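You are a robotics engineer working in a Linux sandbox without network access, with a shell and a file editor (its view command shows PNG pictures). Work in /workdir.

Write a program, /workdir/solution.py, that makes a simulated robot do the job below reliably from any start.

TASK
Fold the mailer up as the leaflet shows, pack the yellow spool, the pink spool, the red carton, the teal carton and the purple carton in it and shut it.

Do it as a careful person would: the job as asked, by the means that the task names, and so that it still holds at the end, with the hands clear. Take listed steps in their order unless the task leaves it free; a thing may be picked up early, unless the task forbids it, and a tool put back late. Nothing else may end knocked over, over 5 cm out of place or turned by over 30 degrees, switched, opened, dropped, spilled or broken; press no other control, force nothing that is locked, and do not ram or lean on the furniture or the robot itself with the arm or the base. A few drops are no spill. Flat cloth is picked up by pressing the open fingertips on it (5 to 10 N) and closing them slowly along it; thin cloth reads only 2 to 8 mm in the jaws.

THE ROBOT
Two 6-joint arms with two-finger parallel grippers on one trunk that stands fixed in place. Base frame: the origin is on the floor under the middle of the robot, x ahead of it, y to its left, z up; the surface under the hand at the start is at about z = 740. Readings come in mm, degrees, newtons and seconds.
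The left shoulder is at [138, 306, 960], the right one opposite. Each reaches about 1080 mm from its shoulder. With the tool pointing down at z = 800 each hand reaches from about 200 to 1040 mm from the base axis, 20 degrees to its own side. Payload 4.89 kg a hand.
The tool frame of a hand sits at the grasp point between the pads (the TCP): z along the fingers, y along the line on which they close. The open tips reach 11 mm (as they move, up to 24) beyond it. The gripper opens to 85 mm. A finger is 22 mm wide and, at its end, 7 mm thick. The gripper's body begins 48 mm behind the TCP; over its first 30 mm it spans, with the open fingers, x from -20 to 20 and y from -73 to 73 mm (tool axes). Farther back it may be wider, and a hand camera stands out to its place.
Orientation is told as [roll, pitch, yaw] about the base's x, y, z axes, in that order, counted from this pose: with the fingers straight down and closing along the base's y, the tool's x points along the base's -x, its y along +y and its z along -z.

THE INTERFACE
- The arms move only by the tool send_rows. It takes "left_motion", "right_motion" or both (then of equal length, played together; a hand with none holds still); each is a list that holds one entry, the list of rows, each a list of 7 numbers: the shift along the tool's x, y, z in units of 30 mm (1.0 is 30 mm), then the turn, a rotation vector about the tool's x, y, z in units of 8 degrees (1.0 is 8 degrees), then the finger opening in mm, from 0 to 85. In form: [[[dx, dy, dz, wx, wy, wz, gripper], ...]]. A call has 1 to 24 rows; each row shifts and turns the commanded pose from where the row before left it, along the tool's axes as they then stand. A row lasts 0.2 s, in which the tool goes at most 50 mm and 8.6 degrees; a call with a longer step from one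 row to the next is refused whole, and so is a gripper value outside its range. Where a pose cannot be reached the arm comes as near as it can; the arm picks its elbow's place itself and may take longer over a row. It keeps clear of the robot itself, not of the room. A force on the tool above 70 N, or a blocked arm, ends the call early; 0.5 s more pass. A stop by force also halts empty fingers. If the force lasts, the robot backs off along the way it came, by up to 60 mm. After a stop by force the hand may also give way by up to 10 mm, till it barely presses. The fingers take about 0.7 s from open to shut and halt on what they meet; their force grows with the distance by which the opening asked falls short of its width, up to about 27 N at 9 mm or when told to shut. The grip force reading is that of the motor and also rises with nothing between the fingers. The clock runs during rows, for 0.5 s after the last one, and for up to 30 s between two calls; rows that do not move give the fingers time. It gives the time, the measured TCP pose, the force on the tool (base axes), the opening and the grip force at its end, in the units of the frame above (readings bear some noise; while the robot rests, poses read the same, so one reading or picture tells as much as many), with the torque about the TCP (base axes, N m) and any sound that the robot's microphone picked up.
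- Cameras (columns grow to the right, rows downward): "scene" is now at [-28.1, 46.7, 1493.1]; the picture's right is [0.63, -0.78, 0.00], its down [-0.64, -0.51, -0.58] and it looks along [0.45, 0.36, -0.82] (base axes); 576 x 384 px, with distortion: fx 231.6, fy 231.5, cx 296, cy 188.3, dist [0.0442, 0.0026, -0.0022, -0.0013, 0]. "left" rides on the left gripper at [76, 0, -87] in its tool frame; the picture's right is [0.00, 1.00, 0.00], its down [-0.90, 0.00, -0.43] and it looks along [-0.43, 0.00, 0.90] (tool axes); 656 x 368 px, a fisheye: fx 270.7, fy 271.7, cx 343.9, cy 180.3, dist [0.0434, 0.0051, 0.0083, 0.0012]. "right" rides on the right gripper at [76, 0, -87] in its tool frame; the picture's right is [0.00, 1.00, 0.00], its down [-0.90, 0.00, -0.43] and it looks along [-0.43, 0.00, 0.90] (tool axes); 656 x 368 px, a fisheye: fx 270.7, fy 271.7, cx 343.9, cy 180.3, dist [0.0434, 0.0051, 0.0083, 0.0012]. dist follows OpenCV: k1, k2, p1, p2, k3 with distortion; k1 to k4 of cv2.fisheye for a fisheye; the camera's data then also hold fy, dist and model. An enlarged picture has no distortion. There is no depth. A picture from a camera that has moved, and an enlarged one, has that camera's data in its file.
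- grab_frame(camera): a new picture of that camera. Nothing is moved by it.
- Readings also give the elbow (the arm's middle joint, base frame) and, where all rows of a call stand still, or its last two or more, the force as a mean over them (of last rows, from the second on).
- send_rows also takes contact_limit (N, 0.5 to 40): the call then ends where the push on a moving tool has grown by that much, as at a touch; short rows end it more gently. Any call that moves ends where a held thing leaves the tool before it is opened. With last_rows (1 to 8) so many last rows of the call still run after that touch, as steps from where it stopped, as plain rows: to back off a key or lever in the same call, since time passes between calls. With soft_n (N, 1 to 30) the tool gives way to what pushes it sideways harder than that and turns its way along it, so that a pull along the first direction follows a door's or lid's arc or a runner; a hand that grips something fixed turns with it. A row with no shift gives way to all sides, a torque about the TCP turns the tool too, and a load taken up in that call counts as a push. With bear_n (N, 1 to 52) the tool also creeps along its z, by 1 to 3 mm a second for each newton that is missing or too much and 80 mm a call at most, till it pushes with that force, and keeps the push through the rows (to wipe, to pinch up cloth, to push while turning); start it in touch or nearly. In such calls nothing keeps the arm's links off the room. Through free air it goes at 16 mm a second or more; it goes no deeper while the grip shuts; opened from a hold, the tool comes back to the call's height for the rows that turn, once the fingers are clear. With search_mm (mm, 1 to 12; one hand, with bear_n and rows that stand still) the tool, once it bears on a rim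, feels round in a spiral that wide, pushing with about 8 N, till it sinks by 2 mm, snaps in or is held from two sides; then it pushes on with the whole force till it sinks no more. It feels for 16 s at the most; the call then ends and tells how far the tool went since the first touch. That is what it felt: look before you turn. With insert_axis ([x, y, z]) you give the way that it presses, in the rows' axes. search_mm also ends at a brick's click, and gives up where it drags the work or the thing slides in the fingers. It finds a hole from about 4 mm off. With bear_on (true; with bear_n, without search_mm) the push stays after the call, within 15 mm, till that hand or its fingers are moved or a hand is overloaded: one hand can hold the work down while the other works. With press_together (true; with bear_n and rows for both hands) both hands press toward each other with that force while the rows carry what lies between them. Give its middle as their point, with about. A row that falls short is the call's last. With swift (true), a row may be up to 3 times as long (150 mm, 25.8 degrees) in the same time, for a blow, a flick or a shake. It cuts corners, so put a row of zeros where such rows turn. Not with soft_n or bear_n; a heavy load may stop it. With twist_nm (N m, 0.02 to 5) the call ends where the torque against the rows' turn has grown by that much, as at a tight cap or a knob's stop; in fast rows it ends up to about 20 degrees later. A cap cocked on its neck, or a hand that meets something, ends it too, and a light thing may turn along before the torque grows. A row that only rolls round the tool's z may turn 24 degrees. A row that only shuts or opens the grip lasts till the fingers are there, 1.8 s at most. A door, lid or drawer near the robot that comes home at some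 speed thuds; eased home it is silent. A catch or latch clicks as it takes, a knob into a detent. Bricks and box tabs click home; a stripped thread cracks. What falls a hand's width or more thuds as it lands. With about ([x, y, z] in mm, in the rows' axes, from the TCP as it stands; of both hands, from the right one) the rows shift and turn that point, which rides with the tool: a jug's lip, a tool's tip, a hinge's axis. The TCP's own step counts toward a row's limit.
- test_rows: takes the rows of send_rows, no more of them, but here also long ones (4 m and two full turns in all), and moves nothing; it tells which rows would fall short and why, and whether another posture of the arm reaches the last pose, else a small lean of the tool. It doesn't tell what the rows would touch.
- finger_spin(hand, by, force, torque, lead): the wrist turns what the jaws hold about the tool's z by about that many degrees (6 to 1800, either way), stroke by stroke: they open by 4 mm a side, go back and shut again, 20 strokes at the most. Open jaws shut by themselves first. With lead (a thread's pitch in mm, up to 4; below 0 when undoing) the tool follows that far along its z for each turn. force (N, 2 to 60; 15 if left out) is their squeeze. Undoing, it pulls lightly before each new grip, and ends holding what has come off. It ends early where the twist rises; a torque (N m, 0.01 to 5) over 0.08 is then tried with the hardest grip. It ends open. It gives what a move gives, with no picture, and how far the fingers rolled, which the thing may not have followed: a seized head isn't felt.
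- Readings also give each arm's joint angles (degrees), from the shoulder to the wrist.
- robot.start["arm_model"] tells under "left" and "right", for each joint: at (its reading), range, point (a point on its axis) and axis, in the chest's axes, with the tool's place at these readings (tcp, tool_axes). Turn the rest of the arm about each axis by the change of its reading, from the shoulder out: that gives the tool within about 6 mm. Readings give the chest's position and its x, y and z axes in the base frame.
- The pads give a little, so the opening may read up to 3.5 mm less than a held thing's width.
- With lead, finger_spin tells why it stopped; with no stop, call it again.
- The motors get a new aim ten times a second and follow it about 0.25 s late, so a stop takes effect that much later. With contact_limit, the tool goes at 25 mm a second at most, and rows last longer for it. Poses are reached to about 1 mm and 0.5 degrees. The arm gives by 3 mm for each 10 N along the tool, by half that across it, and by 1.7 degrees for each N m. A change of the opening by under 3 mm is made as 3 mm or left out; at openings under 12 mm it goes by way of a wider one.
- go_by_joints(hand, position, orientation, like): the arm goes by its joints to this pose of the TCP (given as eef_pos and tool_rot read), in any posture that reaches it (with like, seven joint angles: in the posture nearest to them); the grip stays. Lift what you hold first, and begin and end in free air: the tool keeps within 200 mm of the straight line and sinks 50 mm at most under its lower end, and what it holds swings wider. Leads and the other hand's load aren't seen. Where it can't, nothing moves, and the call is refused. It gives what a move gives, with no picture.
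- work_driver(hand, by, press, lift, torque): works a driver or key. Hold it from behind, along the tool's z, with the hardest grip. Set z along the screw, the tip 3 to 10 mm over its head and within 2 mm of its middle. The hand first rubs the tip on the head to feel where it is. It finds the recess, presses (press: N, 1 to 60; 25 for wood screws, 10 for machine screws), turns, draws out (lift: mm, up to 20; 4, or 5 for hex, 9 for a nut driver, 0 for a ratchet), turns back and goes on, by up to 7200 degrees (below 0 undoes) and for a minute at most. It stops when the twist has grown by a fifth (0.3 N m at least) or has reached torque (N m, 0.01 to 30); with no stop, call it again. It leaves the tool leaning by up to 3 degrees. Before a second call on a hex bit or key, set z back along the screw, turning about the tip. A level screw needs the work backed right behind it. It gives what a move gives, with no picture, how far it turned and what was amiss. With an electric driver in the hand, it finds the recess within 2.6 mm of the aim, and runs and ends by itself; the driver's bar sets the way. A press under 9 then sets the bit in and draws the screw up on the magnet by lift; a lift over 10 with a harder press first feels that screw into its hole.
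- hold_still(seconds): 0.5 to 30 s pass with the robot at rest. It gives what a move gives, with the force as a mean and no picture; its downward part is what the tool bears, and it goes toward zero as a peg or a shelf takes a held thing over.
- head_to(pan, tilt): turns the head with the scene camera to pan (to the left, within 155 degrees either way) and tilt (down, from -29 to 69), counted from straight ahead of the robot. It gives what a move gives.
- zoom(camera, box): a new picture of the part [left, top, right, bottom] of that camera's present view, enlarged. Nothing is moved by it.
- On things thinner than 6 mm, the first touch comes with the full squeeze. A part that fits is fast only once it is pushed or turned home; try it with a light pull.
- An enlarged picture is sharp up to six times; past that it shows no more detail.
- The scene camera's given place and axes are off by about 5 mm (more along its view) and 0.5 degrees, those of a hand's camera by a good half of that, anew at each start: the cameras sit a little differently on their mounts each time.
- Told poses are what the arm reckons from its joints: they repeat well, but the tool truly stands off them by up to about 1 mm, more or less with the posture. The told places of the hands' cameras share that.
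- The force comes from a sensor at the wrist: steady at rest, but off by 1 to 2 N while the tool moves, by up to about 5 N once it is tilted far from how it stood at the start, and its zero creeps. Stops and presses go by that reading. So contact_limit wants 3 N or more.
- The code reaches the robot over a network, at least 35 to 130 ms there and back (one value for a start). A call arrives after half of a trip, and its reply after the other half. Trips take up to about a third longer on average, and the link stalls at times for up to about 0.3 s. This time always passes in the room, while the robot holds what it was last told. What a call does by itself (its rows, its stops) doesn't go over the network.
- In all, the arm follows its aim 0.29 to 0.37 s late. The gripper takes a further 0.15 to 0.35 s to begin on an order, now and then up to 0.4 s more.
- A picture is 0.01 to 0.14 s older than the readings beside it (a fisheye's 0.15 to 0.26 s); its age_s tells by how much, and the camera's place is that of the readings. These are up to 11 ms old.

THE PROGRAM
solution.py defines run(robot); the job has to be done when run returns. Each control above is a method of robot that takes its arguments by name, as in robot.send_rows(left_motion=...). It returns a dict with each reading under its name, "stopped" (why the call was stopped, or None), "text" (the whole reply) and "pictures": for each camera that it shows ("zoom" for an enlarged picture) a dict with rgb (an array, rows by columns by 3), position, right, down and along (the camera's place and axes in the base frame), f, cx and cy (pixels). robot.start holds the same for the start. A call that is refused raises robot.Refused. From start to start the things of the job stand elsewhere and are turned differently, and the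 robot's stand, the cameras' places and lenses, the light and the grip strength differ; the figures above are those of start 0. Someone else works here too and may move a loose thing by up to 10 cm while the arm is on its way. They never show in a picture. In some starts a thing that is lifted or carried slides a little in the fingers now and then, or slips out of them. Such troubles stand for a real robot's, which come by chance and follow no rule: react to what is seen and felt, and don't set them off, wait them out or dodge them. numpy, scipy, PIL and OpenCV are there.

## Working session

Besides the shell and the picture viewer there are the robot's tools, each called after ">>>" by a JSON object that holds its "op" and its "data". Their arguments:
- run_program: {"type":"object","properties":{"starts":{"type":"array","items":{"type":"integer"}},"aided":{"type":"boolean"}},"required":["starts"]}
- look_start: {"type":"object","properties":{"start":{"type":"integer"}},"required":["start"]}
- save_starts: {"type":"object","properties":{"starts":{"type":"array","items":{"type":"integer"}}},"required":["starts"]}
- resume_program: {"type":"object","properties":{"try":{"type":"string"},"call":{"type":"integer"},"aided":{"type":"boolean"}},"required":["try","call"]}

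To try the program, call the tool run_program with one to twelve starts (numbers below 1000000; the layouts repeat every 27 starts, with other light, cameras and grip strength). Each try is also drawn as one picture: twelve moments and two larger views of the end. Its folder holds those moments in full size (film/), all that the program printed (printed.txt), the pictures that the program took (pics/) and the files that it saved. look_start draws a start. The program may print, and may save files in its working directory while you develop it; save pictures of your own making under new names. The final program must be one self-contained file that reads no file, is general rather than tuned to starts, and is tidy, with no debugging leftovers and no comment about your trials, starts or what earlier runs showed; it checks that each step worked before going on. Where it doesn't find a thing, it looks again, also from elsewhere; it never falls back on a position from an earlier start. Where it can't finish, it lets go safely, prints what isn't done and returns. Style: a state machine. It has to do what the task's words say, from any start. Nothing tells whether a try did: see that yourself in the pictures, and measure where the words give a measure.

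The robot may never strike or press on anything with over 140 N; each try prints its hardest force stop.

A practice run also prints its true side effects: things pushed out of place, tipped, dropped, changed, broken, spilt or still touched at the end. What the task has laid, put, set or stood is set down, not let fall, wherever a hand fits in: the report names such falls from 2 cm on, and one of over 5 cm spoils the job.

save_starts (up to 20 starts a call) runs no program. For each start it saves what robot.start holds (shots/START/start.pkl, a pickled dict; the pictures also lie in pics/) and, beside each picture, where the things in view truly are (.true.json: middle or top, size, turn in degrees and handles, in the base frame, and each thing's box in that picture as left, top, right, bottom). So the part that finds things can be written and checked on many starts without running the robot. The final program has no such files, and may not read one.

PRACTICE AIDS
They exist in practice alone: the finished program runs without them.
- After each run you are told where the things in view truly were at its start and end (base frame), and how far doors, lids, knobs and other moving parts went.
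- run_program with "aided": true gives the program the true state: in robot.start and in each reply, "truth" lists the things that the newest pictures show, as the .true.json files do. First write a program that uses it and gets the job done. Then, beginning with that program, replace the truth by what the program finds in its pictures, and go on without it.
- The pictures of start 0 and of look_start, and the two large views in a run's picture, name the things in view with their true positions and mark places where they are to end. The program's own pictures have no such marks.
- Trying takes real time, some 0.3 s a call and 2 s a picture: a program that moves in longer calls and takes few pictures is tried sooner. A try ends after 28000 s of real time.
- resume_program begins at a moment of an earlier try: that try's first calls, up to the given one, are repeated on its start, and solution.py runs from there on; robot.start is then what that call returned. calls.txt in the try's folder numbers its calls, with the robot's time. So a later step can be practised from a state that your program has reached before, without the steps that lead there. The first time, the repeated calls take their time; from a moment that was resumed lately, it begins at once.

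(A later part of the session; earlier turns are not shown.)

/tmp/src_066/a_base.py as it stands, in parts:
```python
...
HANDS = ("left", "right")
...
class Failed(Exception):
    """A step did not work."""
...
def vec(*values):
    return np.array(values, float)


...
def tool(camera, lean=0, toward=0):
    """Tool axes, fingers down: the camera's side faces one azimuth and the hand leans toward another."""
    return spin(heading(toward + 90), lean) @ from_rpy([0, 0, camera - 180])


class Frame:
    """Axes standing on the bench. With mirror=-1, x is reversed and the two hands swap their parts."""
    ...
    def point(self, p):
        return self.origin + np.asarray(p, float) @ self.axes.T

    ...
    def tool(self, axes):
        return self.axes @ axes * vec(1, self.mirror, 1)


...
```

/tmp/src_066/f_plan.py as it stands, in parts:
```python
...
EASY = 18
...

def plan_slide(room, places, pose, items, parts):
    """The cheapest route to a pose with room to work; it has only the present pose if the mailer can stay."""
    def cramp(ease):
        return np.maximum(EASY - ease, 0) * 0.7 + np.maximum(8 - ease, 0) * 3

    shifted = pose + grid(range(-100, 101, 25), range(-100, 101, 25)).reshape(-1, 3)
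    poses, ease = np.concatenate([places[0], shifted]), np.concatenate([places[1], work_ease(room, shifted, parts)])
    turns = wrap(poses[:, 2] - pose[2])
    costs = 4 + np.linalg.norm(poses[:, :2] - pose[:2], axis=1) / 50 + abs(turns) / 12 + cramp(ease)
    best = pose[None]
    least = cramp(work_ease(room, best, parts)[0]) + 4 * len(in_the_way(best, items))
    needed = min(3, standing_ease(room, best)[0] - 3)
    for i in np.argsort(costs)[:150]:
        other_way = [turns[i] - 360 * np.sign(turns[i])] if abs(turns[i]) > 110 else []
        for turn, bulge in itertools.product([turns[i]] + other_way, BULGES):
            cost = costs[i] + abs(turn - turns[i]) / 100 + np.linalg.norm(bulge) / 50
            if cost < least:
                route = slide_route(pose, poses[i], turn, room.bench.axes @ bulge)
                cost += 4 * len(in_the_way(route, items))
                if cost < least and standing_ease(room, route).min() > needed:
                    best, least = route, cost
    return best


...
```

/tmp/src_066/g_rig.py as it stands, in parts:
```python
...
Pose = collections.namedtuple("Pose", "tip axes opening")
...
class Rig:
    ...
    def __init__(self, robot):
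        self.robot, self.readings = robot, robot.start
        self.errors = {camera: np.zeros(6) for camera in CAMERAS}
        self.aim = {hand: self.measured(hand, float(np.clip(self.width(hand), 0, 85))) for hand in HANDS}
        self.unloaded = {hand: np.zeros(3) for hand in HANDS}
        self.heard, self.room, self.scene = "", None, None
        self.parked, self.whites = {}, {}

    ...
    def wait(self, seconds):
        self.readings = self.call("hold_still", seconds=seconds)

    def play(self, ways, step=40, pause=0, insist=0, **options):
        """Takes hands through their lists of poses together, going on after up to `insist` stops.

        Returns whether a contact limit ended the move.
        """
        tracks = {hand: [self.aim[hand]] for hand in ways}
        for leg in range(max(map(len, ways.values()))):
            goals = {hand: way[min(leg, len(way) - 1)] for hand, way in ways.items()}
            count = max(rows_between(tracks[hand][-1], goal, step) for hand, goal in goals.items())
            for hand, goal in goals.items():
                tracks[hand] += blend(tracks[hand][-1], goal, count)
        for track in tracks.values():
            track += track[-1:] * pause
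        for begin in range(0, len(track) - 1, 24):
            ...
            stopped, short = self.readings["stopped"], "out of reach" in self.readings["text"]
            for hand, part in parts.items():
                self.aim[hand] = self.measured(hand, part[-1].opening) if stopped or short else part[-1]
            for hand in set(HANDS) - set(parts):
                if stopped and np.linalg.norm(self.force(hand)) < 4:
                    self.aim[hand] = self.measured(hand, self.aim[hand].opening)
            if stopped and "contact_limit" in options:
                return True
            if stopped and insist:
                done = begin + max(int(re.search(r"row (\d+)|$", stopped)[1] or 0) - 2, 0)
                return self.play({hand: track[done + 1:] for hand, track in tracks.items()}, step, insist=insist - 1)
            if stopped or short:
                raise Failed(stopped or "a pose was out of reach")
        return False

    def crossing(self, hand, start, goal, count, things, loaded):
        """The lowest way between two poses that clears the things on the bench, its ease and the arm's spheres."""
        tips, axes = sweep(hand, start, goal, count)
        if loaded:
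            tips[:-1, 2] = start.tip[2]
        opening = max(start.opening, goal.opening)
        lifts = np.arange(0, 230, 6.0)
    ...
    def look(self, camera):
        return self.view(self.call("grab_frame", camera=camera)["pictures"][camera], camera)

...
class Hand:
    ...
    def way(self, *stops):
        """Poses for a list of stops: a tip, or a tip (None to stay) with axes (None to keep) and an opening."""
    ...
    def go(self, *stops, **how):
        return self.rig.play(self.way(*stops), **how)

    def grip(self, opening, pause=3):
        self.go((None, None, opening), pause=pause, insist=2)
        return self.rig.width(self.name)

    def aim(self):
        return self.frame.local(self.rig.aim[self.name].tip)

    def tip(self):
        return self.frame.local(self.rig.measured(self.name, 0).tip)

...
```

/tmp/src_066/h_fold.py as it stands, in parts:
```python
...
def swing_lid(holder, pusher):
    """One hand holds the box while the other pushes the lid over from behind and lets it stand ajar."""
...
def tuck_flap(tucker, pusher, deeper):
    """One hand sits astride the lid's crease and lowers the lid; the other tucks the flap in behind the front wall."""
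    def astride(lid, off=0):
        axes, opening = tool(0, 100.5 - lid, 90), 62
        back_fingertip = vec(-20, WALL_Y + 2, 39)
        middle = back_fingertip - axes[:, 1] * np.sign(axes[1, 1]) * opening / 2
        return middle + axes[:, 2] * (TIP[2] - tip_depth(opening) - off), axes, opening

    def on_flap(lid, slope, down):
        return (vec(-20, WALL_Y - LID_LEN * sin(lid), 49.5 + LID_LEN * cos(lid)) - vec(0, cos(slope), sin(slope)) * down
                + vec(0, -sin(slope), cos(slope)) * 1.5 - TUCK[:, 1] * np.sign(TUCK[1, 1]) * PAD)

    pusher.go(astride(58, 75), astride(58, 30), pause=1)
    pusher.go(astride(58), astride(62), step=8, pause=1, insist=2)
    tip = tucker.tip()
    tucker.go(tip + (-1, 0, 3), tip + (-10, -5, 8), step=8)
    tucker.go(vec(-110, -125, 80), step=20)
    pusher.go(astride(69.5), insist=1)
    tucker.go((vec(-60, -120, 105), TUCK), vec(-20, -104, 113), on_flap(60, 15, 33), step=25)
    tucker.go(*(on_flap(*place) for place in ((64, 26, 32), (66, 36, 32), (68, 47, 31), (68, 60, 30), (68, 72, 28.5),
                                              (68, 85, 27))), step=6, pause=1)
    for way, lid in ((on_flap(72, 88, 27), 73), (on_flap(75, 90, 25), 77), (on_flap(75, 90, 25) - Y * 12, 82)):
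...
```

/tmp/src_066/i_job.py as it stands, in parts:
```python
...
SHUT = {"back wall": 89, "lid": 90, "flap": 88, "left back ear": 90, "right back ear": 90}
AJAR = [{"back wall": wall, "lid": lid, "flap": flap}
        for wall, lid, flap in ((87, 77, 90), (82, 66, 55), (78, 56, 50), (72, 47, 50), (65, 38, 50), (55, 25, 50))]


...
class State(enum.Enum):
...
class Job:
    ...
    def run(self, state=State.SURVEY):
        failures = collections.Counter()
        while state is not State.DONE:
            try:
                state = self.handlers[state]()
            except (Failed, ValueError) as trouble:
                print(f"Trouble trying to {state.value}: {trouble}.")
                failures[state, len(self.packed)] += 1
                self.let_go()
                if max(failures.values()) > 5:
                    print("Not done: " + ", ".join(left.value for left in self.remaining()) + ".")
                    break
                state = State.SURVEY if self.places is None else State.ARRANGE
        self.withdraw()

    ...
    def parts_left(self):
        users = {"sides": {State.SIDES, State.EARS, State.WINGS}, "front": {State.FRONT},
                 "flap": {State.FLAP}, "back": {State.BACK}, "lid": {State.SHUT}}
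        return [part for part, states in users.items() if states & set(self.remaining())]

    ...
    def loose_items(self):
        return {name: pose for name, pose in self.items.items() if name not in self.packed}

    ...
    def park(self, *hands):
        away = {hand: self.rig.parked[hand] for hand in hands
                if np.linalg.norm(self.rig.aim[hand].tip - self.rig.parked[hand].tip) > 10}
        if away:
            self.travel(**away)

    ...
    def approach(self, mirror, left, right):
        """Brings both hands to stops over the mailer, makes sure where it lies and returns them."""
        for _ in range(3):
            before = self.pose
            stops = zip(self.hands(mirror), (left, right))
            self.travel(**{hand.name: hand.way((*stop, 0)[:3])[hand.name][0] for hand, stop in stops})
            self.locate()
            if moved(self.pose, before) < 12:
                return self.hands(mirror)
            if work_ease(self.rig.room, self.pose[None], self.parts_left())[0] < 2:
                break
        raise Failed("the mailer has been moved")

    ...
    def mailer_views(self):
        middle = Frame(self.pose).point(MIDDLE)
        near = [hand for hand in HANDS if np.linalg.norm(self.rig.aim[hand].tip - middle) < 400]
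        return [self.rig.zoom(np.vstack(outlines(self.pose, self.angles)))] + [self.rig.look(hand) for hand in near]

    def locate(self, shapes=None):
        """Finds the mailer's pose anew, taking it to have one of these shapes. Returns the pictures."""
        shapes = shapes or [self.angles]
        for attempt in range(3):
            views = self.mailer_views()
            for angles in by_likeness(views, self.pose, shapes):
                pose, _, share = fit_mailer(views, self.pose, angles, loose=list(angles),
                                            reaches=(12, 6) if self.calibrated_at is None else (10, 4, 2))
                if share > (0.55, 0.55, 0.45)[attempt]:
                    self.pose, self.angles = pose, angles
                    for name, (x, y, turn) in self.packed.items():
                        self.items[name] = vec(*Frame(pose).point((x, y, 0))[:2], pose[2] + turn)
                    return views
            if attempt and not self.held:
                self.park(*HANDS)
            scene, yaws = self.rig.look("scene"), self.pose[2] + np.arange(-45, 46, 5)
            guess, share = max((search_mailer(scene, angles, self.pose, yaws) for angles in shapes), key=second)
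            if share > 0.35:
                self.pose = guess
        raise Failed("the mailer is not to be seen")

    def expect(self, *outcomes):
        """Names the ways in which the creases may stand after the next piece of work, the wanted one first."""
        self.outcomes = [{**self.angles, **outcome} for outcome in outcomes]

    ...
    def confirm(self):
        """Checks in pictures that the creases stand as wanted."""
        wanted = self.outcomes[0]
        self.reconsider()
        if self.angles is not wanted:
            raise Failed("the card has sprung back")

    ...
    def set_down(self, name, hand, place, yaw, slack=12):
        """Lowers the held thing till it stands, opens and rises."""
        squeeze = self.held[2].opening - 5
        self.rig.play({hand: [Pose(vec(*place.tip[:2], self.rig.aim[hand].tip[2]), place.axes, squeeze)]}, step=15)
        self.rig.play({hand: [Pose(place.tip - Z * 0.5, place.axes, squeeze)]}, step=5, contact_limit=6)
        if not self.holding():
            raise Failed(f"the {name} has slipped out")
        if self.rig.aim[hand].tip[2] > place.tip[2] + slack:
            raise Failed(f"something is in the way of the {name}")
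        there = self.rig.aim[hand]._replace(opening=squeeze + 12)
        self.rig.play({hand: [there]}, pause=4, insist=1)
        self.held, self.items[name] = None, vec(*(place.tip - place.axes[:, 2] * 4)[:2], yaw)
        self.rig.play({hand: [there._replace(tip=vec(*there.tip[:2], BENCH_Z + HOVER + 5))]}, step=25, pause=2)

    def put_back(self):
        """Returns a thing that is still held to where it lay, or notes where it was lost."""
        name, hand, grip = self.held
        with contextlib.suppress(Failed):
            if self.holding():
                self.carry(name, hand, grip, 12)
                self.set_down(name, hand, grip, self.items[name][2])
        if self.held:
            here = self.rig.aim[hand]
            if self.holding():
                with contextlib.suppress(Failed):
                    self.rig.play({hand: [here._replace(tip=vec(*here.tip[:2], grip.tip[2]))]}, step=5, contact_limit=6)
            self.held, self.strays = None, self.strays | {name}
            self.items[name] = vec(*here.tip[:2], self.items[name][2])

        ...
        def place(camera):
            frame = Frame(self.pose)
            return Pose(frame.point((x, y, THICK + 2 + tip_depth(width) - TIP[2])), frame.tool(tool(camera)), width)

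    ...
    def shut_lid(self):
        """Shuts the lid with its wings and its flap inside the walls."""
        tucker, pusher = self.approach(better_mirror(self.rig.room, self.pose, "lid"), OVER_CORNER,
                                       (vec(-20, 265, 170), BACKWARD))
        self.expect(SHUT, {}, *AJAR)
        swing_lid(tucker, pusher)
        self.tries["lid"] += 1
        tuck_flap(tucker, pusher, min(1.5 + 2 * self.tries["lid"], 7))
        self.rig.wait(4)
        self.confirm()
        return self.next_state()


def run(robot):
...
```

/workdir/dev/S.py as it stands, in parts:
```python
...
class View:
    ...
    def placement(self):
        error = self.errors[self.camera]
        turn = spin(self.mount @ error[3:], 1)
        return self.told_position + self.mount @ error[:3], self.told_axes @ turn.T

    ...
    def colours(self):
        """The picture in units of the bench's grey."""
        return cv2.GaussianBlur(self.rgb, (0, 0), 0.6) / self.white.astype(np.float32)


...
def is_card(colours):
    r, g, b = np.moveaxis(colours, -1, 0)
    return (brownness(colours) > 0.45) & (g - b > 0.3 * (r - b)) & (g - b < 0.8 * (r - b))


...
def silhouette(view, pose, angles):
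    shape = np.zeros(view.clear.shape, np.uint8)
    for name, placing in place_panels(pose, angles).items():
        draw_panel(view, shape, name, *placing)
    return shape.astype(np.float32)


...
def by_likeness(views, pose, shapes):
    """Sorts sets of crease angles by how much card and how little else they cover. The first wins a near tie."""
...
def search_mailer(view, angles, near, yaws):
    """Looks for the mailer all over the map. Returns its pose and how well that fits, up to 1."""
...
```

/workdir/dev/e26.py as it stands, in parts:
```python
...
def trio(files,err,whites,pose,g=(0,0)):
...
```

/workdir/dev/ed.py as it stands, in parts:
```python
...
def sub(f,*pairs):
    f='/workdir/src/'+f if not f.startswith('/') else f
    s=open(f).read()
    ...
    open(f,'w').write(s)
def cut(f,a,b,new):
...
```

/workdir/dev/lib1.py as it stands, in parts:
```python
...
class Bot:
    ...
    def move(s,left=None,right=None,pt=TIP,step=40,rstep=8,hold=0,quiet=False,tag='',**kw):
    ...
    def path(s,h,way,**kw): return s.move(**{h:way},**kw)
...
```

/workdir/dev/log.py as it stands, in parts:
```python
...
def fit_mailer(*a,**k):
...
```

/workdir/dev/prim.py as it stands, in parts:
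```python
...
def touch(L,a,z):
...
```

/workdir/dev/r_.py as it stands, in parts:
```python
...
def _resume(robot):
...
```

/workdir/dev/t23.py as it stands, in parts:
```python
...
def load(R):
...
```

```bash
cd /workdir/dev && cat ed.py | head -12; grep -n "class Failed" -A3 ../src/a_base.py; sed -i 's/self\.held\b/self.rig.held/g' ../src/i_job.py; cat > p1.py <<'E'
from ed import sub
sub('g_rig.py',
'''        self.heard, self.room, self.scene = "", None, None
''','''        self.heard, self.room, self.scene, self.held = "", None, None, None
''',
'''        Returns whether a contact limit ended the move.
        """
''','''        Card that slides off a finger is no reason to give up. Returns whether a contact limit ended the move.
        """
''',
'''            if stopped and insist:
''','''            if stopped and insist + 3 * ("left the tool" in stopped and not self.held) > 0:
''',
'''            if stopped or short:
                raise Failed(stopped or "a pose was out of reach")
        return False
''','''            if stopped or short:
                raise Failed(stopped) if stopped else OutOfReach("a pose was out of reach")
        return False

    def lower(self, hand, goal):
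        """Lowers a hand to a pose or onto what is in the way. A jolt of the arm is not taken for a touch."""
        for limit in (6, 11):
            if self.aim[hand].tip[2] > goal.tip[2] + 3:
                self.play({hand: [goal]}, step=5, contact_limit=limit)
''')
sub('h_fold.py',
'''    pusher.go(astride(58, 75), astride(58, 30), pause=1)
''','''    pusher.go((vec(-20, 104, 113), tool(45, 21, 90), 62), astride(58, 75), astride(58, 30), pause=1)
''')
sub('f_plan.py',
'''def plan_slide(room, places, pose, items, parts):
    """The cheapest route to a pose with room to work; it has only the present pose if the mailer can stay."""
    def cramp(ease):
        return np.maximum(EASY - ease, 0) * 0.7 + np.maximum(8 - ease, 0) * 3
''','''def plan_slide(room, places, pose, items, parts, margin):
    """The cheapest route to a pose with room to work; it has only the present pose if the mailer can stay."""
    def cramp(ease):
        return np.maximum(EASY + margin - ease, 0) * 0.7 + np.maximum(8 + margin - ease, 0) * 3
''')
sub('i_job.py',
'''        for wall, lid, flap in ((87, 77, 90), (82, 66, 55), (78, 56, 50), (72, 47, 50), (65, 38, 50), (55, 25, 50))]
''','''        for wall, lid, flap in ((88, 82, 88), (87, 75, 90), (82, 66, 55), (78, 56, 50), (72, 47, 50), (65, 38, 50),
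                                (52, 25, 50), (45, 12, 50))]
''',
'''        self.places, self.calibrated_at, self.rig.held = None, None, None
''','''        self.places, self.calibrated_at, self.margin = None, None, 0
''',
'''                failures[state, len(self.packed)] += 1
''','''                failures[state, len(self.packed)] += 1
                self.margin += 10 * (isinstance(trouble, OutOfReach) and state not in (State.ARRANGE, State.PACK))
''',
'''        shapes = shapes or [self.angles]
        for attempt in range(3):
''','''        shapes = shapes or [self.angles] + [{**self.angles, **ajar} for ajar in AJAR if self.tries["lid"]]
        known = self.pose
        for attempt in range(3):
''',
'''            scene, yaws = self.rig.look("scene"), self.pose[2] + np.arange(-45, 46, 5)
            guess, share = max((search_mailer(scene, angles, self.pose, yaws) for angles in shapes), key=second)
            if share > 0.35:
                self.pose = guess
        raise Failed("the mailer is not to be seen")
''','''            scene, yaws = self.rig.look("scene"), known[2] + np.arange(-45, 46, 5)
            guess, share = max((search_mailer(scene, angles, known, yaws) for angles in shapes), key=second)
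            self.pose = guess if share > 0.35 and attempt < 2 else known
        raise Failed("the mailer is not to be seen")
''',
'''        self.rig.play({hand: [Pose(place.tip - Z * 0.5, place.axes, squeeze)]}, step=5, contact_limit=6)
''','''        self.rig.lower(hand, Pose(place.tip - Z * 0.5, place.axes, squeeze))
''',
'''                    self.rig.play({hand: [here._replace(tip=vec(*here.tip[:2], grip.tip[2]))]}, step=5, contact_limit=6)
''','''                    self.rig.lower(hand, here._replace(tip=vec(*here.tip[:2], grip.tip[2])))
''',
'''self.parts_left())[0] < 2:
            route = plan_slide(self.rig.room, self.places, self.pose, self.loose_items(), self.parts_left())
''','''self.parts_left())[0] < 2 + self.margin:
            route = plan_slide(self.rig.room, self.places, self.pose, self.loose_items(), self.parts_left(),
                               self.margin)
''',
'''        self.expect(SHUT, {}, *AJAR)
        swing_lid(tucker, pusher)
        self.tries["lid"] += 1
        tuck_flap(tucker, pusher, min(1.5 + 2 * self.tries["lid"], 7))
        self.rig.wait(4)
        self.confirm()
''','''        self.tries["lid"] += 1
        swing_lid(tucker, pusher)
        tuck_flap(tucker, pusher, min(1.5 + 2 * self.tries["lid"], 7))
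        self.rig.wait(4)
        self.expect(SHUT, *AJAR)
        self.confirm()
''')
E
python3 p1.py; grep -n "held" log.py drop.py drop2.py shove.py x1.py | cut -c1-150
```

```text
import os
def sub(f,*pairs):
    f='/workdir/src/'+f if not f.startswith('/') else f
    s=open(f).read()
    for a,b in zip(pairs[::2],pairs[1::2]):
        assert s.count(a)==1,(f,a,s.count(a)); s=s.replace(a,b)
    open(f,'w').write(s)
def cut(f,a,b,new):
    f='/workdir/src/'+f; s=open(f).read(); assert s.count(a)==1,(a,s.count(a)); i=s.index(a); j=s.index(b,i+1) if b else len(s); open(f,'w').write(s[:i]+new+s[j:])
26:class Failed(Exception):
27-    """A step did not work."""
28-
29-
log.py:63:    d={k:v for k,v in J.__dict__.items() if k not in('rig','handlers','held','steps')}
drop2.py:16:            self.held=None; self.strays.add(name); self.items[name]=vec(*p.tip[:2],0)
```

```bash
cd /workdir/dev && sed -i 's/self\.held/self.rig.held/' drop2.py && cat > p1.py <<'E'
from ed import sub,cut
sub('a_base.py','''    """A step did not work."""
''','''    """A step did not work."""


class OutOfReach(Failed):
    """An arm fell short of a pose."""
''')
cut('i_job.py','''        known = self.pose
        for attempt in range(3):''','''    def expect(''','''        known = self.pose
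        for attempt, least in enumerate((0.55, 0.55, 0.45)):
            if attempt > 1 and not self.rig.held:
                self.park(*HANDS)
            if attempt:
                scene, yaws = self.rig.look("scene"), known[2] + np.arange(-45, 46, 5)
                guess, share = max((search_mailer(scene, angles, known, yaws) for angles in shapes), key=second)
                self.pose = guess if share > 0.35 else known
            views = self.mailer_views()
            for angles in by_likeness(views, self.pose, shapes):
                pose, _, share = fit_mailer(views, self.pose, angles, loose=list(angles),
                                            reaches=(12, 6) if self.calibrated_at is None else (10, 4, 2))
                if share > least:
                    self.pose, self.angles = pose, angles
                    for name, (x, y, turn) in self.packed.items():
                        self.items[name] = vec(*Frame(pose).point((x, y, 0))[:2], pose[2] + turn)
                    return views
        self.pose = known
        raise Failed("the mailer is not to be seen")

''')
E
python3 p1.py; cd ..; dev/build dev/log.py; python3 dev/lint.py; cat dev/res; cat dev/r_.py; cd dev; ./cat; cat > e28.py <<'E'
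from e26 import *
for R in sorted(glob.glob('/workdir/runs/06[46]_start*')):
    sn=pickle.load(open(R+'/snaps.pkl','rb')); name,d,err,*_=pickle.loads(sn[max(sn)])
    pics=sorted(glob.glob(R+'/pics/*.png'),key=lambda f:int(os.path.basename(f).split('_')[0]))
    i=max(j for j,f in enumerate(pics) if 'zoom' in f); files=pics[i:i+3]
    vs=trio(files,err,None,d['pose'],(62,0))
    sh=[{**d['angles'],**a} for a in [SHUT]+AJAR]
    p,a,share=fit_mailer(vs,d['pose'],sh[0],loose=list(sh[0]))
    sc=np.zeros(len(sh))
    for view in vs:
        votes = np.where(is_card(view.colours()), 1, -1) * view.clear
        area = (np.linalg.norm(view.placement()[0] - Frame(p).origin) / view.lens["f"]) ** 2
        sc += [(silhouette(view, p, angles) * votes).sum() * area for angles in sh]
    print(R[-12:],(sc-sc[0])[1:4].round())
E
python3 e28.py
```

```text
2308 solution.py
02:46:41
long lines 0
#!/usr/bin/env python3
# res RUN START CALL [RUN START CALL ...] [extra.py]: build a resume version of solution.py (chooses the snapshot by the hands' places)
import sys,pickle,base64,zlib,subprocess
args=[a for a in sys.argv[1:] if not a.endswith('.py')]; extra=[a for a in sys.argv[1:] if a.endswith('.py')]
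S=[]
for run,start,call in zip(args[::3],args[1::3],args[2::3]):
    call=int(call); sn=pickle.load(open(f'/workdir/runs/{run}_start{start}/snaps.pkl','rb'))
    if call not in sn: print(run,start,{k:pickle.loads(v)[0] for k,v in sn.items()}); sys.exit()
    S.append((call,base64.b64encode(zlib.compress(sn[call]))))
open('/workdir/dev/r_.py','w').write(f'''
import base64,zlib
_SS={S!r}
def _resume(robot):
    r=Rig(robot); bl=[(c,zlib.decompress(base64.b64decode(b))) for c,b in _SS]
    c,b=min(bl,key=lambda cb:sum(np.linalg.norm(_pk.loads(cb[1])[3][h][0]-r.aim[h].tip) for h in HANDS))
    return _restore(robot,b,c)
def run(robot):
    J,state=_resume(robot); J.run(state)
''')
subprocess.run(['/workdir/dev/build','dev/log.py','dev/r_.py',*extra])

import base64,zlib
_SS=[(297, b'eJztnAt4E1X2wO8kaZNCIaEggiAJII+VFQoV5VE6FxCotECpiBWwNH0DhZY+llfbTHkV2fIQgjyV7q74Wh8gKA/RDqAUeQqyisLSAGtBUUh5Bhsy/3tnMjN5zE3y/39+rvv/9n4fzeTMmd8959xzz0xm7sBo1qzMAnzrXqU1FxaaZ+RkWcus3as0BflFWdaq1jNKphfM6Tk5I78wq+f0krziKVhpjrUqcnJhVkb+jKLiwpKMYutqa1UYr2mt0s7IFFRWWxPAIutQKt1aaU22dk+gEtSLrLnhVWGZxXMKsvAhqux+1heXCHvVVVSsdfTo0SM51Pg/CaDYmv7i0Da6UfsKTrcog0PCTndu8UV/dlXuhbqblcmsFe2uCkcG52UV8SY3KZySk1tsKpqSmWVNmFClF75mF+bPKDZlmQuxrLkgSzdnTBNEqVUReVnZ8kHN+W9exzTjRZ6HNBH2zzLn5WEFHd4wFecXWBMmVTWZMmNGVqF733OiTbOmzMjBe4XOxG+a7DwzOii6KoKnC8d0q1LnTcm0JqhKqsKmFGdNF3yLnJOVl5c/y1RUkJ+fZ80Ny9Xh4OY28QxtFAoWP5S6Csh/GmYKn6jxwWpSMGXGtNAQsEg4lM3zQRRmZZoyzIXF+TOCIZJKhUPTprP8J5MJeUTT4ixzXogMMAu6zREYwCQwmhWUFBbkZQWnROV223fxHxY4++zyZr0uPOqmxPKUkqrwAhT3rEwUYbSZZ85AieSP+jBBvRjDhjgMAPy4Exw9nDwHso39T2g+jXcHJ519IvXghKyxc2Da6bVtWpcOkuQnv1pX0ss6F9o2P7pwyvNj3XIz22FuqubwqrnQ1DNn2LcfyJyppkdWZ76E5P1vaGqyBgWRm9mPDv7QkVsxF7I9/uh6+UgnSV9ZbmY1L995t+fpedDQf3DNV8+I9qSymy5WHMk4OQ/aXklsyBkj9/vDkhETXCfmQXjb9vWVV2V+317Nflh3fB40jf3mcVdaFzaw3MzO/8epWTHH5kH2yIjqwq1xkv7xeevCjx+ZB2ffbdEyJuVptzyJfahT6prcw/PgEg2Y1vqdsUHkiezVbcufW/1AGdSdPX52wOjxbjsz2X4p4+ofa1UG4annfhk0eqwkX+hqW3IoqgzaVu3rPX9TvCT/8rU6dQYqNtWqN/5p6C/GIYNtn7Bl1X19GWQ/XfP+gMJOQeTpbG7D1I7rmiNOZadJ7ywT45BBkJP0k9kda6O39mlWBkHOz9u/OCjHTVluJshTCPLxBDmp3yQWxN2JO9a0DLb5/F+bUjOelvjK8vEE+TiCPJkgT2IT//XxsZwmZTBl2g+93tk2VuIry8cR5MkEOYmfyK5fWjFJFVEGHylOa/HWtvFSv8rycQR5MkGeRJCT+o1nv48ecXWTtgzaS7+5sWXbRCn+yvLxBPk4gjye7fNN5Nwnw8vg+SHdpp5MSZM4yvJ4trzslO6Upgw+VXvxuxNn0iV9ZXk8e7jzurV56jL4dsKrCcdTsiT7leXj2daHX+iqVZVBw5fP7z16JkfSV5aPZ9MLOn/4F1AG/zTugceOpEyV9D9iZ71bm1wO4efX3hj/kjzfleUZrDpnUGz62HKYlk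Md3t1JrgNjmqmPOMcg/SUjl1QN6yRxlOUk/XR24/ZDz68dXQ5Nn05fMGGPXB+U5ensleeXX+k9CnFUq2tN/4yT9JXlJH0z+zgYN+toQjnctWpn16UznpY4yvJ0gpzESWKZ19uG54wsh91Pnbo1eOdYia8sTyfIzQR5GkE+jiBPJshJdiayRxPrrNTT5fDWd09/HbdTnHepBPk4gjyZIE8iyBPZNjdf67xpRDlkL7E7B+6U56myPJkgTyLISfx4NnP91A+eGF4Oh9/ZmLhpojivJxHk4wjyZII8kSCPZ7fS0YNPPlUO35n73CcbzqZL+ve/v31i2tByGMVF9Vw/UawDE9inqz5ODR9SDmcvOP7q2rM5QeQp7Jo+FT9Xw3J4XrtU//JEuQ5cPDO8dCBdDp+qGsZYz+ZJ8p6WyKZfDyqHbxuohlUT8yX5j/P/8f3BVRZYfbddhx6L5frwxB82FptfskDT0YkfpUfK9WH+iTS1c4UF2sZyaefbdAoiR9c/JV1XvbzcAplbu97WXZbrwEPtfzL1XmaBBa/0Ozvrpjh/Mwlykn46QW5ms/dve//Iny0wKW3p1g/nyHVAWZ5OkJM4Sez23Flx2Ust8Fa/vbu/2SvXAWV5OkFuJsjTCHJSv4ks13zQMfCiBbKDYzae3jte6ldZbibI0wjyZII8iSBPZBM+VE3aWGmBVSPfLj25d6LEV5anEuTJBHkSQU7qN55dN/HQj30XW+A7bxl65aSmSf0qyycR5MkEeRJBnkiQx7P/opbP+XKhBUb1PLo563y61K+yPJkgTyLIE9noN5/RTVuAfhd+UGnITM2S+MryCQR5Ils6uu3asPkWeP6JoRXp53MkjrJ8AkGeyB66db5LNWOBT33sakhLnSrpK8sT2VYbX9sxwGKBb9N70iefz5P0u15/7Y/rshm4td/5a8cjaLc8kyDPYEft1xZ/n8VA+2MvDLiwUK4DRWumftwHyT/bvKV8+n55nirL0fVq7jEVk8nAlW+2T5u6X55HyvJ4tmZg9MhjGQyctG314Jz9cv4ry1MJ8iSCPJEgR9fPzVe/9BCSt3phUYs+5jSpX2V5KkGeRJAnEuTxbOTF22dy0hk49wKcH30hXeIry5MI8kS2z4cppg/NDLRlOW/0NGdJ+sryRDZlycc5KiQf/uPOjMcu5Ej6yvJEtnxih/fHpDHwnRlFp3uYp0r6+H6Jwq0R/i7LkDfDkM5eMGLIa3vomJthf33r0Q9oMPuDvvteuUeDl+PesQ1ppOtf2NPzTymREMS//eiK/rV0jD3l3E+nf6FNAwacTeoZBkH/tRULS+/T1XMunzja8hbN/jB2TsbEVnBUrHqOiY6A9SfWVgzOVsMNb1HPPnB4Oz1/ZXVeuxvNIPjo5alRPwG48tN8bfLPDXT2p7mpfXcdp2PGr+16Z66Tjtn10+WHV7nomLHcgpHTGmmwfvDb146HQzD7zWZNP28Ks0tXNHf1vEEXPTnzkyt1rWH1qckzzi/Tww2f78oZcjkMHkt//urqF1UwevOykUtfd0j22XTbE6dlmWBaXI+q3LCrtM3y2Zn3w1tBTeaOrMnru0Owdb+W6X2Ktu9989zu4vaQtfULOxDdBdrHTXvijeldoGPahjW9BvaAjrYD81Ke6QDZHpRTX9dWOm7Z2h49h5Z1gbBRv738YGfIxlV327U+CoIHujaO4ABkbiyFLzZDfji4o5n1clxtZe0emLuiE4TtKo5kd20JYUm9JanUAL/bO6J++RUjZE4Y61b8QMEJkZlNb6a2g2D/i+3ef/0KDc7fa3uxKRovVaf8xVeR/92e7frG3y7ToNBcGvnBD/SxSPoPu2s+pkH7mTmj//ZPekPXZg+WvBQBRxmOHN+5shWMWRNbtXZkA739Sl3SkNq2sOvxHt/8+WILuOHAoLafP9kSLrvepBcobQcfKvysVVR1E/hdzp5VL4W1hg/1ixv6yM1WkOm/tfV7fQCMSeje9uKuMMg42H+8dlYD1yVc+rnvaWQn7LbxwNkf6ZiiEz+V995MZ3etmcVc3Ukf04880y/bTmsuPtJt2E15PMS4M52vHZ2yQw1jvu22/9GwK3TKhGl/3zL0QQifXZMa/llHCGJwawfZW4l9chqNUNwPrmZsWbOnBQTLm9Wn7dFBFo7QvL+tJWQXPTAkqmNrmP3663d+qN9HA3D91cElegiS7lx69i+Haaa2V8aegSrI2CyZi1qgvGaY8SOXs/QxTY/WPd+7TYPTc/u17FtHw9NPtWy5PQoyed/rVicaULxnRp4ah/I5tzg+0nWRFvMNRh9rGH7xKm3KYPNuf2GXvhccDYvPOdAUxoyaeUBrukVP+PsL+h8ntoe2Tz548vmh9+gkwwJG87IaFrkGrO5gRv50WL3vse2toS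2u+x+vt2sGma+bNVKcAcYUnYs9CZrDDbeiH313hw6Oijy45ONnmsBld27dnp3ZArbZUjBs0I42sF+upe88e0sYczZh+htfX6KPTUh/7my4nQbfjop/tp6S9ovxlD4Xvl+yeeVJevu4CZVnjqkhWH3Teej6BbrA+I3j6R0PS3ow6+PWxeYWMGbFvcTzHdH47Y5KdiWGQ9Mzs7seXdJAg/kNDYvrPfjdnpi/2uigj7XavmPpWg0EpqLRKx+6S4MFY3NuLkbzo+2dW3+c9CCMud9lx9ePIzl7fdOtJ96k2bp5GbUuFO/ntm/YPtsmyZkqy/Hk/Agofgcrz3f9MvNraX/0W7tbTn7bAJnhl4s7nr1Jg+/0aw9EtYPM/iF9M2a1huDQ0SGqQ2/S2Y813L04o4U0j+tjzmYVrm0OxfEAeZM3vFN7h2Yfq2nLfonm17fDrsF9qN+FcdYBz1+mt5cc3Mv1jZLiJPkLNk37ZOg5ekPK2f5pSRFSXNg5V86o56E8zhW4IM04dFnnB6XvzLxO79W3C5e+40K+2FrVLMOcNyW90FyclTnZXBzgBnr5mewVrc6VwsyPxvylrsWTrOoPtXuy57ifvujyS4oz8qdnFVlfsFaFFxUXmucUWVdYu+cOW1kVVlRckjENfasKKy6cglSqmmbk5+VlZRRPyZ+BvmmH5pfMKM4qtK7Gt98jhGdP/IMRsNiaoCpahAwpwY8+wooysmZkKZgYLpgYffmZ3fpf/h4Bb+bFH/3zUyr2mG356+8bVLBeZTx3/d2TNS/OvdaYsf8M3bBz10OGpQf4EFRp8JOYANA/v96lqLIgCj5QGl996vVItnTf0ffWfmVkO/bbMOBOha3GRW2obHellt5YWf/K1a8O1/DQMP5pTwDqeJv5vYbG+zW3qdc2N5yOgqrqjN0Dp22vWVTX8othjrP05z3H2D6M+6Dm0Yxp8Gr9Md5UHITcueQROr9vSMl1QzH8w7uDjsQcmAXPlIz6+uhTK6HyKVvtfpoxNP7dbYzWzl2vOfy3mX2nr8uj/z752S2Z6ybVZG/5ZMJU9P34uT79b3LX6Yc3T9+9dtm3ccarXQwF6ybRwN0ylyced6LjcT8JoNKaW0G2sfjRlQUjTlvgX9+dVhknPoaBS4PaGN3aOGr42JP0XqftaurxazVL1jm2//WJHHrTz136249dqxl3O3/JwrEna5YUDZqYvWVhzdRf5kYNLFzktjE6dswv4eplbhtHwPhsvlVag4VU0Kun+bkX81WN+MmbG8DNDetx+9Z93CVa+P5FTSjDKJhcDPkP1v3cq03wYRSOs9eAgM1OB9kf0jB621jK/rts5OtCeD6abVMCPfz7sdPjuQM35MOuGw8u3vZKuWCuqVJ4hKgxz1Z83Odh9dqLPw6pm1kzul9axE9oIoh2uL/XiPuDeSU8qJ4+pbAwv9CaQKEkmIuCXFGSq0Y1E9VhM66Bufoq1RSPx+G5Lf0fhg/VzVcJUOtipOVn+6g1wxbxoJLens/VS5Weqw9ZMwyDKE5qLrMdCe6u83VABwAtax3FYdDPY3y1GKCVlZwHbMBA3d6lgLLIWmfKgdpkHOsXMS/UvUoW9KFuRwdGRTuBkSm/GRh1Sc9Q32k5kwLKOwqW6vIbCiOJ+hO7rI8DWpf2moQyaMQt1N+Be27UJRsKr8sm7lJ5oBodHYyC1k+lOLwHpV1QJ1qld9btuyko3a9lEdiZJipFUu4NzrM5HNjGz0QlinHbp/fS0jOoZ2e82N3WcPeWkTtwrhztcmGlBjvOjM8YYVf4OMAKW+r7jrLaBWKsOmDTHaxnJN1WuWKdYqwu2fAYVElKounIqkubpYyJw644Vkpa4oCbOWebmWh/wWaWc2hZHLQlkpIY0eZGrpZDu05EOHRxYLYa5w0jR1Syyu62yaW26RlkOicnu2g6skpMGVs5ZcehuycpAUZC2aTscxn5SdRaUjJIKJdaivoFGzb9ZppvFBCKt0RAxfEHPC6hTBLKIaMusbjvi6JbIFxCXZdnqrMUm+7q7heFSDSIEqp2H/57UYpVpIejEsrhwJuuXL8o4JhJYVhRif9ellA6D22pyjTwI+Aq8IsC1pamqpE3sNYvoHzHUhRs2CqnHfi2SOSq23DaFafnGlFe+AUUsBqxPy1Xe4Hjajgn44fifdh+t8LC2cs/LTVi1BI/Jb7p26MJ5EIhP4BRHsnn1QpYZL/tfp3DglF+ldYdWYTSu4yHLCs47+TzsorCqLsO9POfQ3FY6a8FRBTHbRUKQANBiUdxje6h9Ku0HqgajtEeYEqBTU1wEKOKLA5QvlKPtvqRUeGdOaB+DbtCQuGKU2i0g7h7bzIaUEBQQqjmJs49lJcJStiq/VqEMnoln0/DuW+yAO3lQChslUprFxLaGR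AVB4y81gmCEo9S24TJqJDHXqgcXut4QJQdzORRNiUNjRtFAy0/O5YrcqCIMhTw9VgRhbQEFMVPee7VgFbZEApl6D2WoOR2UIunueVcQJQdpQEFtPcDomgBRTsISjgZ1MDGo9QWhqCF8grNh608Sq+MamOpFIsaQlGNgVDRcahPbJXCnJes0qpt6LSHUKTyAdpzDCigcdU0UMY2JNRkJw476o0CvRtIqAc4Fpg68Cg9TUSNcQAVxaOoS0RUK86GRxCj4gKgXDwKOai/dCEgqgPeauGKIztYj878NrxF1xJRD+ILPR5ldJYTURyadxSP4sgoIwo76ADRlsXhJKM4m13tBPg89s99JBTOl/so9Dq05SChcLm+RbtAb3ylVkFCYd8snE1No+JnJ1pl40/kwPgLYlJEFBq7y5xQ1QKgYkG4kQOTsRbRwfaqISCNcwhnHNIJgGKptHA1x/CXKNLlhG+LBHF48HirbDqCEmCpahR7/sIwEKodRoFgKJQNLt4qpwKKcqOMaISu8JdHLBEFEYpCZ0sCSmx6ZJUQdjIK/YRUURzfH6mm6fi9NXVCPSJ2hxxwqACHo9BIQuEqpWWi9fjK10UzJKsoFUhRAcuC+3UX1A6igxhlAk492x4FjZhXe8HscOo8haYOZSem6IM2LZtG2+rmo3wmoywgNpxyoVy4foCMMnIrOAt/sYMcbE9UUmh+/Skp+Z3J/+8ov0FSRPn6+f8cBYOhtAx/uRMYRTlCQRnZEFDN48gop4RSXyCjWEkrtl8IKP2BEFAU/l0eFIXzMCjK6AzBQW1IKD5qwVA46kFRakeAZJBQpSAEVPNAeSWi9EwIKIoNBSX8bCChbIKS+9xJQLk83AuCikwDAVFyMoQSq98K5fBFbVbSYnxQD4eCUteFgKI+CQVlDAl1X0nJ+zSh0RiVlHxOE0MXKCr5oKItIaBq9YpK3qhmFxSVXN4oJ62oZfNSMtaGgNLeU1TyQXGbQ0BZGkNA6UNBLeAcKmMwFIom01tJyWtKoATSrlDSYr1RFWUhoAjNB6XcXCGhbP9FcaGG/Ve0KqQR/BWT4TdH/Yph/60d/M1T9Pdp1X8w6t+TV+4Vt0FQRlsoVvE3mYJbxYXkYOzvL1a/TjL871BalDxElE1Usv3HZft/UaGjuJBQjpBQzG+Mcv56qN/cKvY/N+yhoX6fDoLfGGUPCfX7HMH/okJHsb8V6q7wEaTIbF6BF0gEQd3ST24MinJ1dDluSyjhVp8/qiFy+IN4nZhAacsoo3SjYWyjdF5qb1dE2f46bn7HzdL0wve1/VHOwctN8/GDwIAOsonpOpXW62ypYBUAJoahuX8FRP1EgfkL1cHCzuh08dCCYgUDoOwM2luJ+lUHsooJBwBiB3UBUKyhoJOqFrsAyShntRqYNLRXKVJAgWhKp/aaE/6o+xRjAIzRa9WQAooCjInyuv5QsArf/sOrxQJbpdE9Eg28yqgSyhBds0TvVZEVUCoQ6zqKsj6IVeocZ34wFAC96btBrdKpmnB1wVFpI2KDojSqirHXvQZHEQUiOK8qo+ggACO4oCgDmP9wCCidYVoIVoF9mz1RWiUUVPG3E2Uto5+WDYsNFq8yqoQy4duXnij/DnnU40YvFO2rxKemyeR9nrD4al3BSj6JrPZDdccrUzUcVx+oQ1s8ygbQDRVKWcnvOYHLgBc/Uhav+ewXLBswmNKwHWcCBAubHIbt2O2h5DfQeOlAErLDa1GebxgwqsK9aCQACglTMIoNaJUGhDEIdS4YKhcd7AqMAqAziw6+4qHklw02oMJ3BCxeV3RKDmoxKiUwCoBd6GCvZUMKKEqLF2m7F56mEVGlaHAcaUGsUrNonD1XgZNQRq9ljooOMnhwPGzX+j7FwUkXi1FVAVCcECuKc0IP1AkFVD88sgc9ULNv+qPwmgbOudUD9arRHxWOUfc9bJ/nsvih1Ly1fBE0AbBCIVYY1Z+Xs/wqDdDWruwgCjuS38WTnQHq9dB/0rtjpeXu/wmAHHRMv1sKk96NormbBqSKjmmjUD8w6hFejleBGIH7BYU6H5TBjeJLg4NfKa7mKH9UHI/CSvpKPv1o1iei+EiUNkZh2aFjdlgSFvigbgi2UELt09ZCvCYm1rcYQQPAS4yMQtEtfRyMQPFifVC33G7xY6NRV0B8ReOHwvlrx+N8CJtuFxz0Rd3AK3AwyuWRDH4oHMcCIEQcCPH0R+HFw1rgURoSlVAGEeU+m2gdiijKnX1uFH7e74dqAviXANQSilNA2RlhWRYtFtvwNgoo7BCUBgdhwvGk9EVBYSW9XgxDK/Rvjs0HhXck8bYLHVLIRO2nEkp4FIpR+JV4IKJaIAfnySh+0T2nEmKFHOMTy0DRaHvzUFHJwatjAL9C2ihclJtMC73mIC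Oh+PUCgoNthLkmNWE1nt3gRoXx2SdcJ8+mJS1WAIoovWA6XkCoZSTTXd4ocV02HsHZckCFlyMEU4C0yl+FX8dh5NOXVnTQa6VWO4ySXbQLYffUwEdw2CrZxRUiyqupvVHyCKo8tSr4Yu+tZNf4oCgN9tXoj/Jtet/LFLtKQcvmexaXX0yQW6TvWVxy0FOZ8UUxQCPuEUwXPsQwCO/lSL/eoPtzkmC9CPmC/2sDXghU/XimqHTP4u7Qu/U/5IX6lv/r8llJqBbew/I23W89mPGGF6qB8zJLbFy1F0ovxsG7Q95lo9ST8OGzlEH4vS6jLiua1dLuhRKbt1kUPwr+a1tEsyD/V2NSRIlmaYWPCKAQK9ks91KhxxVRkllQ/quw4sZtlpCsapUySjRLeN2EX6algHKb5c7CPuifzuKv5TbLJHwYlFFilRWU+JqqcK/BbZZOwBkUYyWZlSSt0gK9xF13fc2i5KhKKJdHPMRBlOZPM+l4/2gJlQ+3s+IuDyc8cqu7N8ruHy3eNMbLQc91NbJZQvWWuvG8/pPNojhvlGeTi2lnXsmoqMWIxY3iH10qruTCP//dWpG8s7QySipF/EsZftd9fHNIS3/1AVHi240cIFolO6hfQkbJg+OCRKs8UL+EgrLYAjgoNn7Rpf/ltttBsdEYpZUO9exZRmk8UIxPPCSUaigrWeXwGXCPHI2UHWRJKLC1WkI5fVByrFr2kq3yRUlKKr6KaIOgdB5znmwVOoGLb6VilGch8byZKR/NAu/JYZMd9DiRAJ+fTpKS5yUm4zOWdrk3ORXIqM63pID6oeTB4fOKloReGSaHIVbuhQGklOEno0USekWU9RocD6uMHkryezL82NAEFPTsT05Rr8FxRAHPpiagpHcgo+UOWV+rwsU46GSUyzdWrPgCrg7KKDm2bqsok6fpBJT71I1s7UNG2aXSpz0kA/xGUCVqGeRg+1klvywbDzznoE8ySHEP4KBX1P0cdJmAx+8ubxQrbzEeP+G8UZJVjfwZyeizLtjtICtufSWMuPcSY3cKOMWunUabklUySniZCJ9hKF+rKMlBXr9R5SKjcC98adgVge+TK1vFo3AiNzJjtmKUooNfivp7VXE2Ekpe8cPqGhmEspEcBELPg+8ilEsJ5ZD07SotfvfcB6X3jtU9YNC7tH7XyT6oQwBanH4X5np3srlRTlbFfwZGfWYw4OpkD4hydOwIjUFRCwwqvBEEZUBTxnfpuh+KXWkCKt+l634ONgMqn9vfSqgk/KZrsFhp8cJxP5TFC+UCDkqFxtnHQa2E4ru2a23AoDH6xkpG8V0z+CWWnCAoZ0Q1pQqng6DY06hExfhOL19UkzQAhm72nV6+qFXoerdNMFSEAeh0J3wHxwd1YT06YLjFqYRiJdQYfF7opoiS5+B8J1TrIpRRNhHloA+inxAjfFE0x3lWhn0rTBSr8hpn/N/FFFt7/g9sTC7B')]
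def _resume(robot):
    r=Rig(robot); bl=[(c,zlib.decompress(base64.b64decode(b))) for c,b in _SS]
    c,b=min(bl,key=lambda cb:sum(np.linalg.norm(_pk.loads(cb[1])[3][h][0]-r.aim[h].tip) for h in HANDS))
    return _restore(robot,b,c)
def run(robot):
    J,state=_resume(robot); J.run(state)
064_start311 [  131. -1758. -9061.]
064_start408 [ -2386.  -5911. -16536.]
064_start409 [ -2466.  -5794. -16789.]
064_start410 [ -1873.  -5238. -16596.]
064_start411 [ -2579.  -5985. -16595.]
064_start414 [ -2628.  -5843. -16149.]
064_start415 [ -2081.  -5565. -16446.]
064_start416 [ -2372.  -5847. -16028.]
064_start418 [ -2322.  -5644. -15592.]
064_start421 [ -2448.  -5923. -16393.]
064_start423 [ -2122.  -5193. -15406.]
064_start425 [ -1967.  -4997. -15619.]
066_start432 [  1507.  -1271. -12154.]
066_start433 [ -2497.  -5921. -16322.]
066_start434 [ -2270.  -5534. -16322.]
066_start439 [ -2945.  -7067. -17717.]
066_start440 [ -2132.  -5742. -17350.]
066_start444 [ -2180.  -5742. -17791.]
066_start446 [ -2332.  -6175. -17415.]
066_start447 [ -2036.  -5911. -16938.]
066_start451 [ -2029.  -5590. -17198.]
066_start454 [ -1875.  -5183. -16280.]
066_start455 [ -854. -1918. -3562.]
066_start458 [ -2445.  -5733. -15749.]
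```

```bash
cd /workdir && cat > dev/x1.py <<'E'

def run(robot):
    J,state=_resume(robot); J.outcomes=[]
    if _N[0]==555: J.margin=10
    J.run(state)
E
dev/res 066 455 542 066 432 459 066 432 435 066 455 555 dev/x1.py
```

```text
2322 solution.py
02:47:22
```

>>> {"op": "resume_program", "data": {"try": "066_start455", "call": 542}}

```text
start 455: the program ran to its end; ended at 1057 s after 57 calls; force stops 0; side effects: none; picture: runs/067_start455/film.png
truly, at the start (base frame, mm): mailer middle [776.0, 58.0, 741.0], turned -159.0 degrees; yellow spool middle [983.0, 252.0, 748.0], turned -49.0 degrees; mailer inside top [776.0, 57.0, 743.0], turned -159.0 degrees; pink spool middle [834.0, 255.0, 748.0], turned 116.0 degrees; red carton middle [553.0, -198.0, 748.0], turned -24.0 degrees; teal carton middle [533.0, -53.0, 748.0], turned 162.0 degrees; purple carton middle [627.0, -153.0, 748.0], turned -162.0 degrees; mailer right back ear middle [692.0, -75.0, 741.0], turned to 0.0 degrees (shut 90.0, open 0.0); mailer right lid wing middle [735.0, -159.0, 741.0], turned to 0.0 degrees (shut 90.0, open 0.0); mailer right side middle [658.0, 14.0, 741.0], turned to 0.0 degrees (shut 90.0, open 0.0); mailer right front ear middle [624.0, 105.0, 741.0], turned to -0.0 degrees (shut 90.0, open 0.0); mailer inner wall middle [723.0, 199.0, 741.0], turned to -0.0 degrees (shut 90.0, open 0.0); mailer wall top middle [732.0, 174.0, 741.0], turned to -0.0 degrees (shut 90.0, open 0.0); mailer front wall middle [742.0, 148.0, 741.0], turned to -0.0 degrees (shut 90.0, open 0.0); mailer back wall middle [810.0, -31.0, 741.0], turned to -0.0 degrees (shut 90.0, open 0.0); mailer lid middle [842.0, -116.0, 741.0], turned to -0.0 degrees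 (shut 90.0, open 0.0)
truly, at the end (base frame, mm): mailer middle [652.0, -125.0, 741.0], turned -48.0 degrees
truly, parts that move: mailer right back ear turns from 90 (shut) to 0 (open) degrees: 0 at the start, -66.5 to 165.6 on the way, 89.4 at the end; mailer right lid wing turns from 90 (shut) to 0 (open) degrees: 0 at the start, 0 to 160.6 on the way, 90.5 at the end; mailer right side turns from 90 (shut) to 0 (open) degrees: 0 at the start, 0 to 157.3 on the way, 90.2 at the end; mailer right front ear turns from 90 (shut) to 0 (open) degrees: -0 at the start, -66.6 to 146.2 on the way, 89.6 at the end; mailer inner wall turns from 90 (shut) to 0 (open) degrees: -0 at the start, -0 to 109.1 on the way, 86.8 at the end; mailer wall top turns from 90 (shut) to 0 (open) degrees: -0 at the start, -0 to 98 on the way, 92.4 at the end; mailer front wall turns from 90 (shut) to 0 (open) degrees: -0 at the start, -0 to 90.6 on the way, 89.4 at the end; mailer back wall turns from 90 (shut) to 0 (open) degrees: -0 at the start, -0 to 90.7 on the way, 87.2 at the end
Trouble trying to shut the lid: the flap or a wing catches on a wall.
```

>>> {"op": "resume_program", "data": {"try": "066_start455", "call": 555}}

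```text
start 455: the program ran to its end; ended at 1035 s after 32 calls; force stops 0; side effects: none; picture: runs/068_start455/film.png
truly, at the start (base frame, mm): mailer middle [776.0, 58.0, 741.0], turned -159.0 degrees; yellow spool middle [983.0, 252.0, 748.0], turned -49.0 degrees; mailer inside top [776.0, 57.0, 743.0], turned -159.0 degrees; pink spool middle [834.0, 255.0, 748.0], turned 116.0 degrees; red carton middle [553.0, -198.0, 748.0], turned -24.0 degrees; teal carton middle [533.0, -53.0, 748.0], turned 162.0 degrees; purple carton middle [627.0, -153.0, 748.0], turned -162.0 degrees; mailer right back ear middle [692.0, -75.0, 741.0], turned to 0.0 degrees (shut 90.0, open 0.0); mailer right lid wing middle [735.0, -159.0, 741.0], turned to 0.0 degrees (shut 90.0, open 0.0); mailer right side middle [658.0, 14.0, 741.0], turned to 0.0 degrees (shut 90.0, open 0.0); mailer right front ear middle [624.0, 105.0, 741.0], turned to -0.0 degrees (shut 90.0, open 0.0); mailer inner wall middle [723.0, 199.0, 741.0], turned to -0.0 degrees (shut 90.0, open 0.0); mailer wall top middle [732.0, 174.0, 741.0], turned to -0.0 degrees (shut 90.0, open 0.0); mailer front wall middle [742.0, 148.0, 741.0], turned to -0.0 degrees (shut 90.0, open 0.0); mailer back wall middle [810.0, -31.0, 741.0], turned to -0.0 degrees (shut 90.0, open 0.0); mailer lid middle [842.0, -116.0, 741.0], turned to -0.0 degrees (shut 90.0, open 0.0)
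truly, at the end (base frame, mm): mailer middle [649.0, -127.0, 741.0], turned -48.0 degrees
truly, parts that move: mailer right back ear turns from 90 (shut) to 0 (open) degrees: 0 at the start, 0 to 94.7 on the way, 89.4 at the end; mailer right lid wing turns from 90 (shut) to 0 (open) degrees: 0 at the start, 0 to 93.4 on the way, 92.7 at the end; mailer right side turns from 90 (shut) to 0 (open) degrees: 0 at the start, 0 to 90.3 on the way, 90.2 at the end; mailer right front ear turns from 90 (shut) to 0 (open) degrees: -0 at the start, -0 to 89.6 on the way, 89.6 at the end; mailer inner wall turns from 90 (shut) to 0 (open) degrees: -0 at the start, -0 to 86.8 on the way, 86.8 at the end; mailer wall top turns from 90 (shut) to 0 (open) degrees: -0 at the start, -0 to 92.4 on the way, 92.4 at the end; mailer front wall turns from 90 (shut) to 0 (open) degrees: -0 at the start, -0 to 89.5 on the way, 89.4 at the end; mailer back wall turns from 90 (shut) to 0 (open) degrees: -0 at the start, -0 to 90.7 on the way, 87.3 at the end
```

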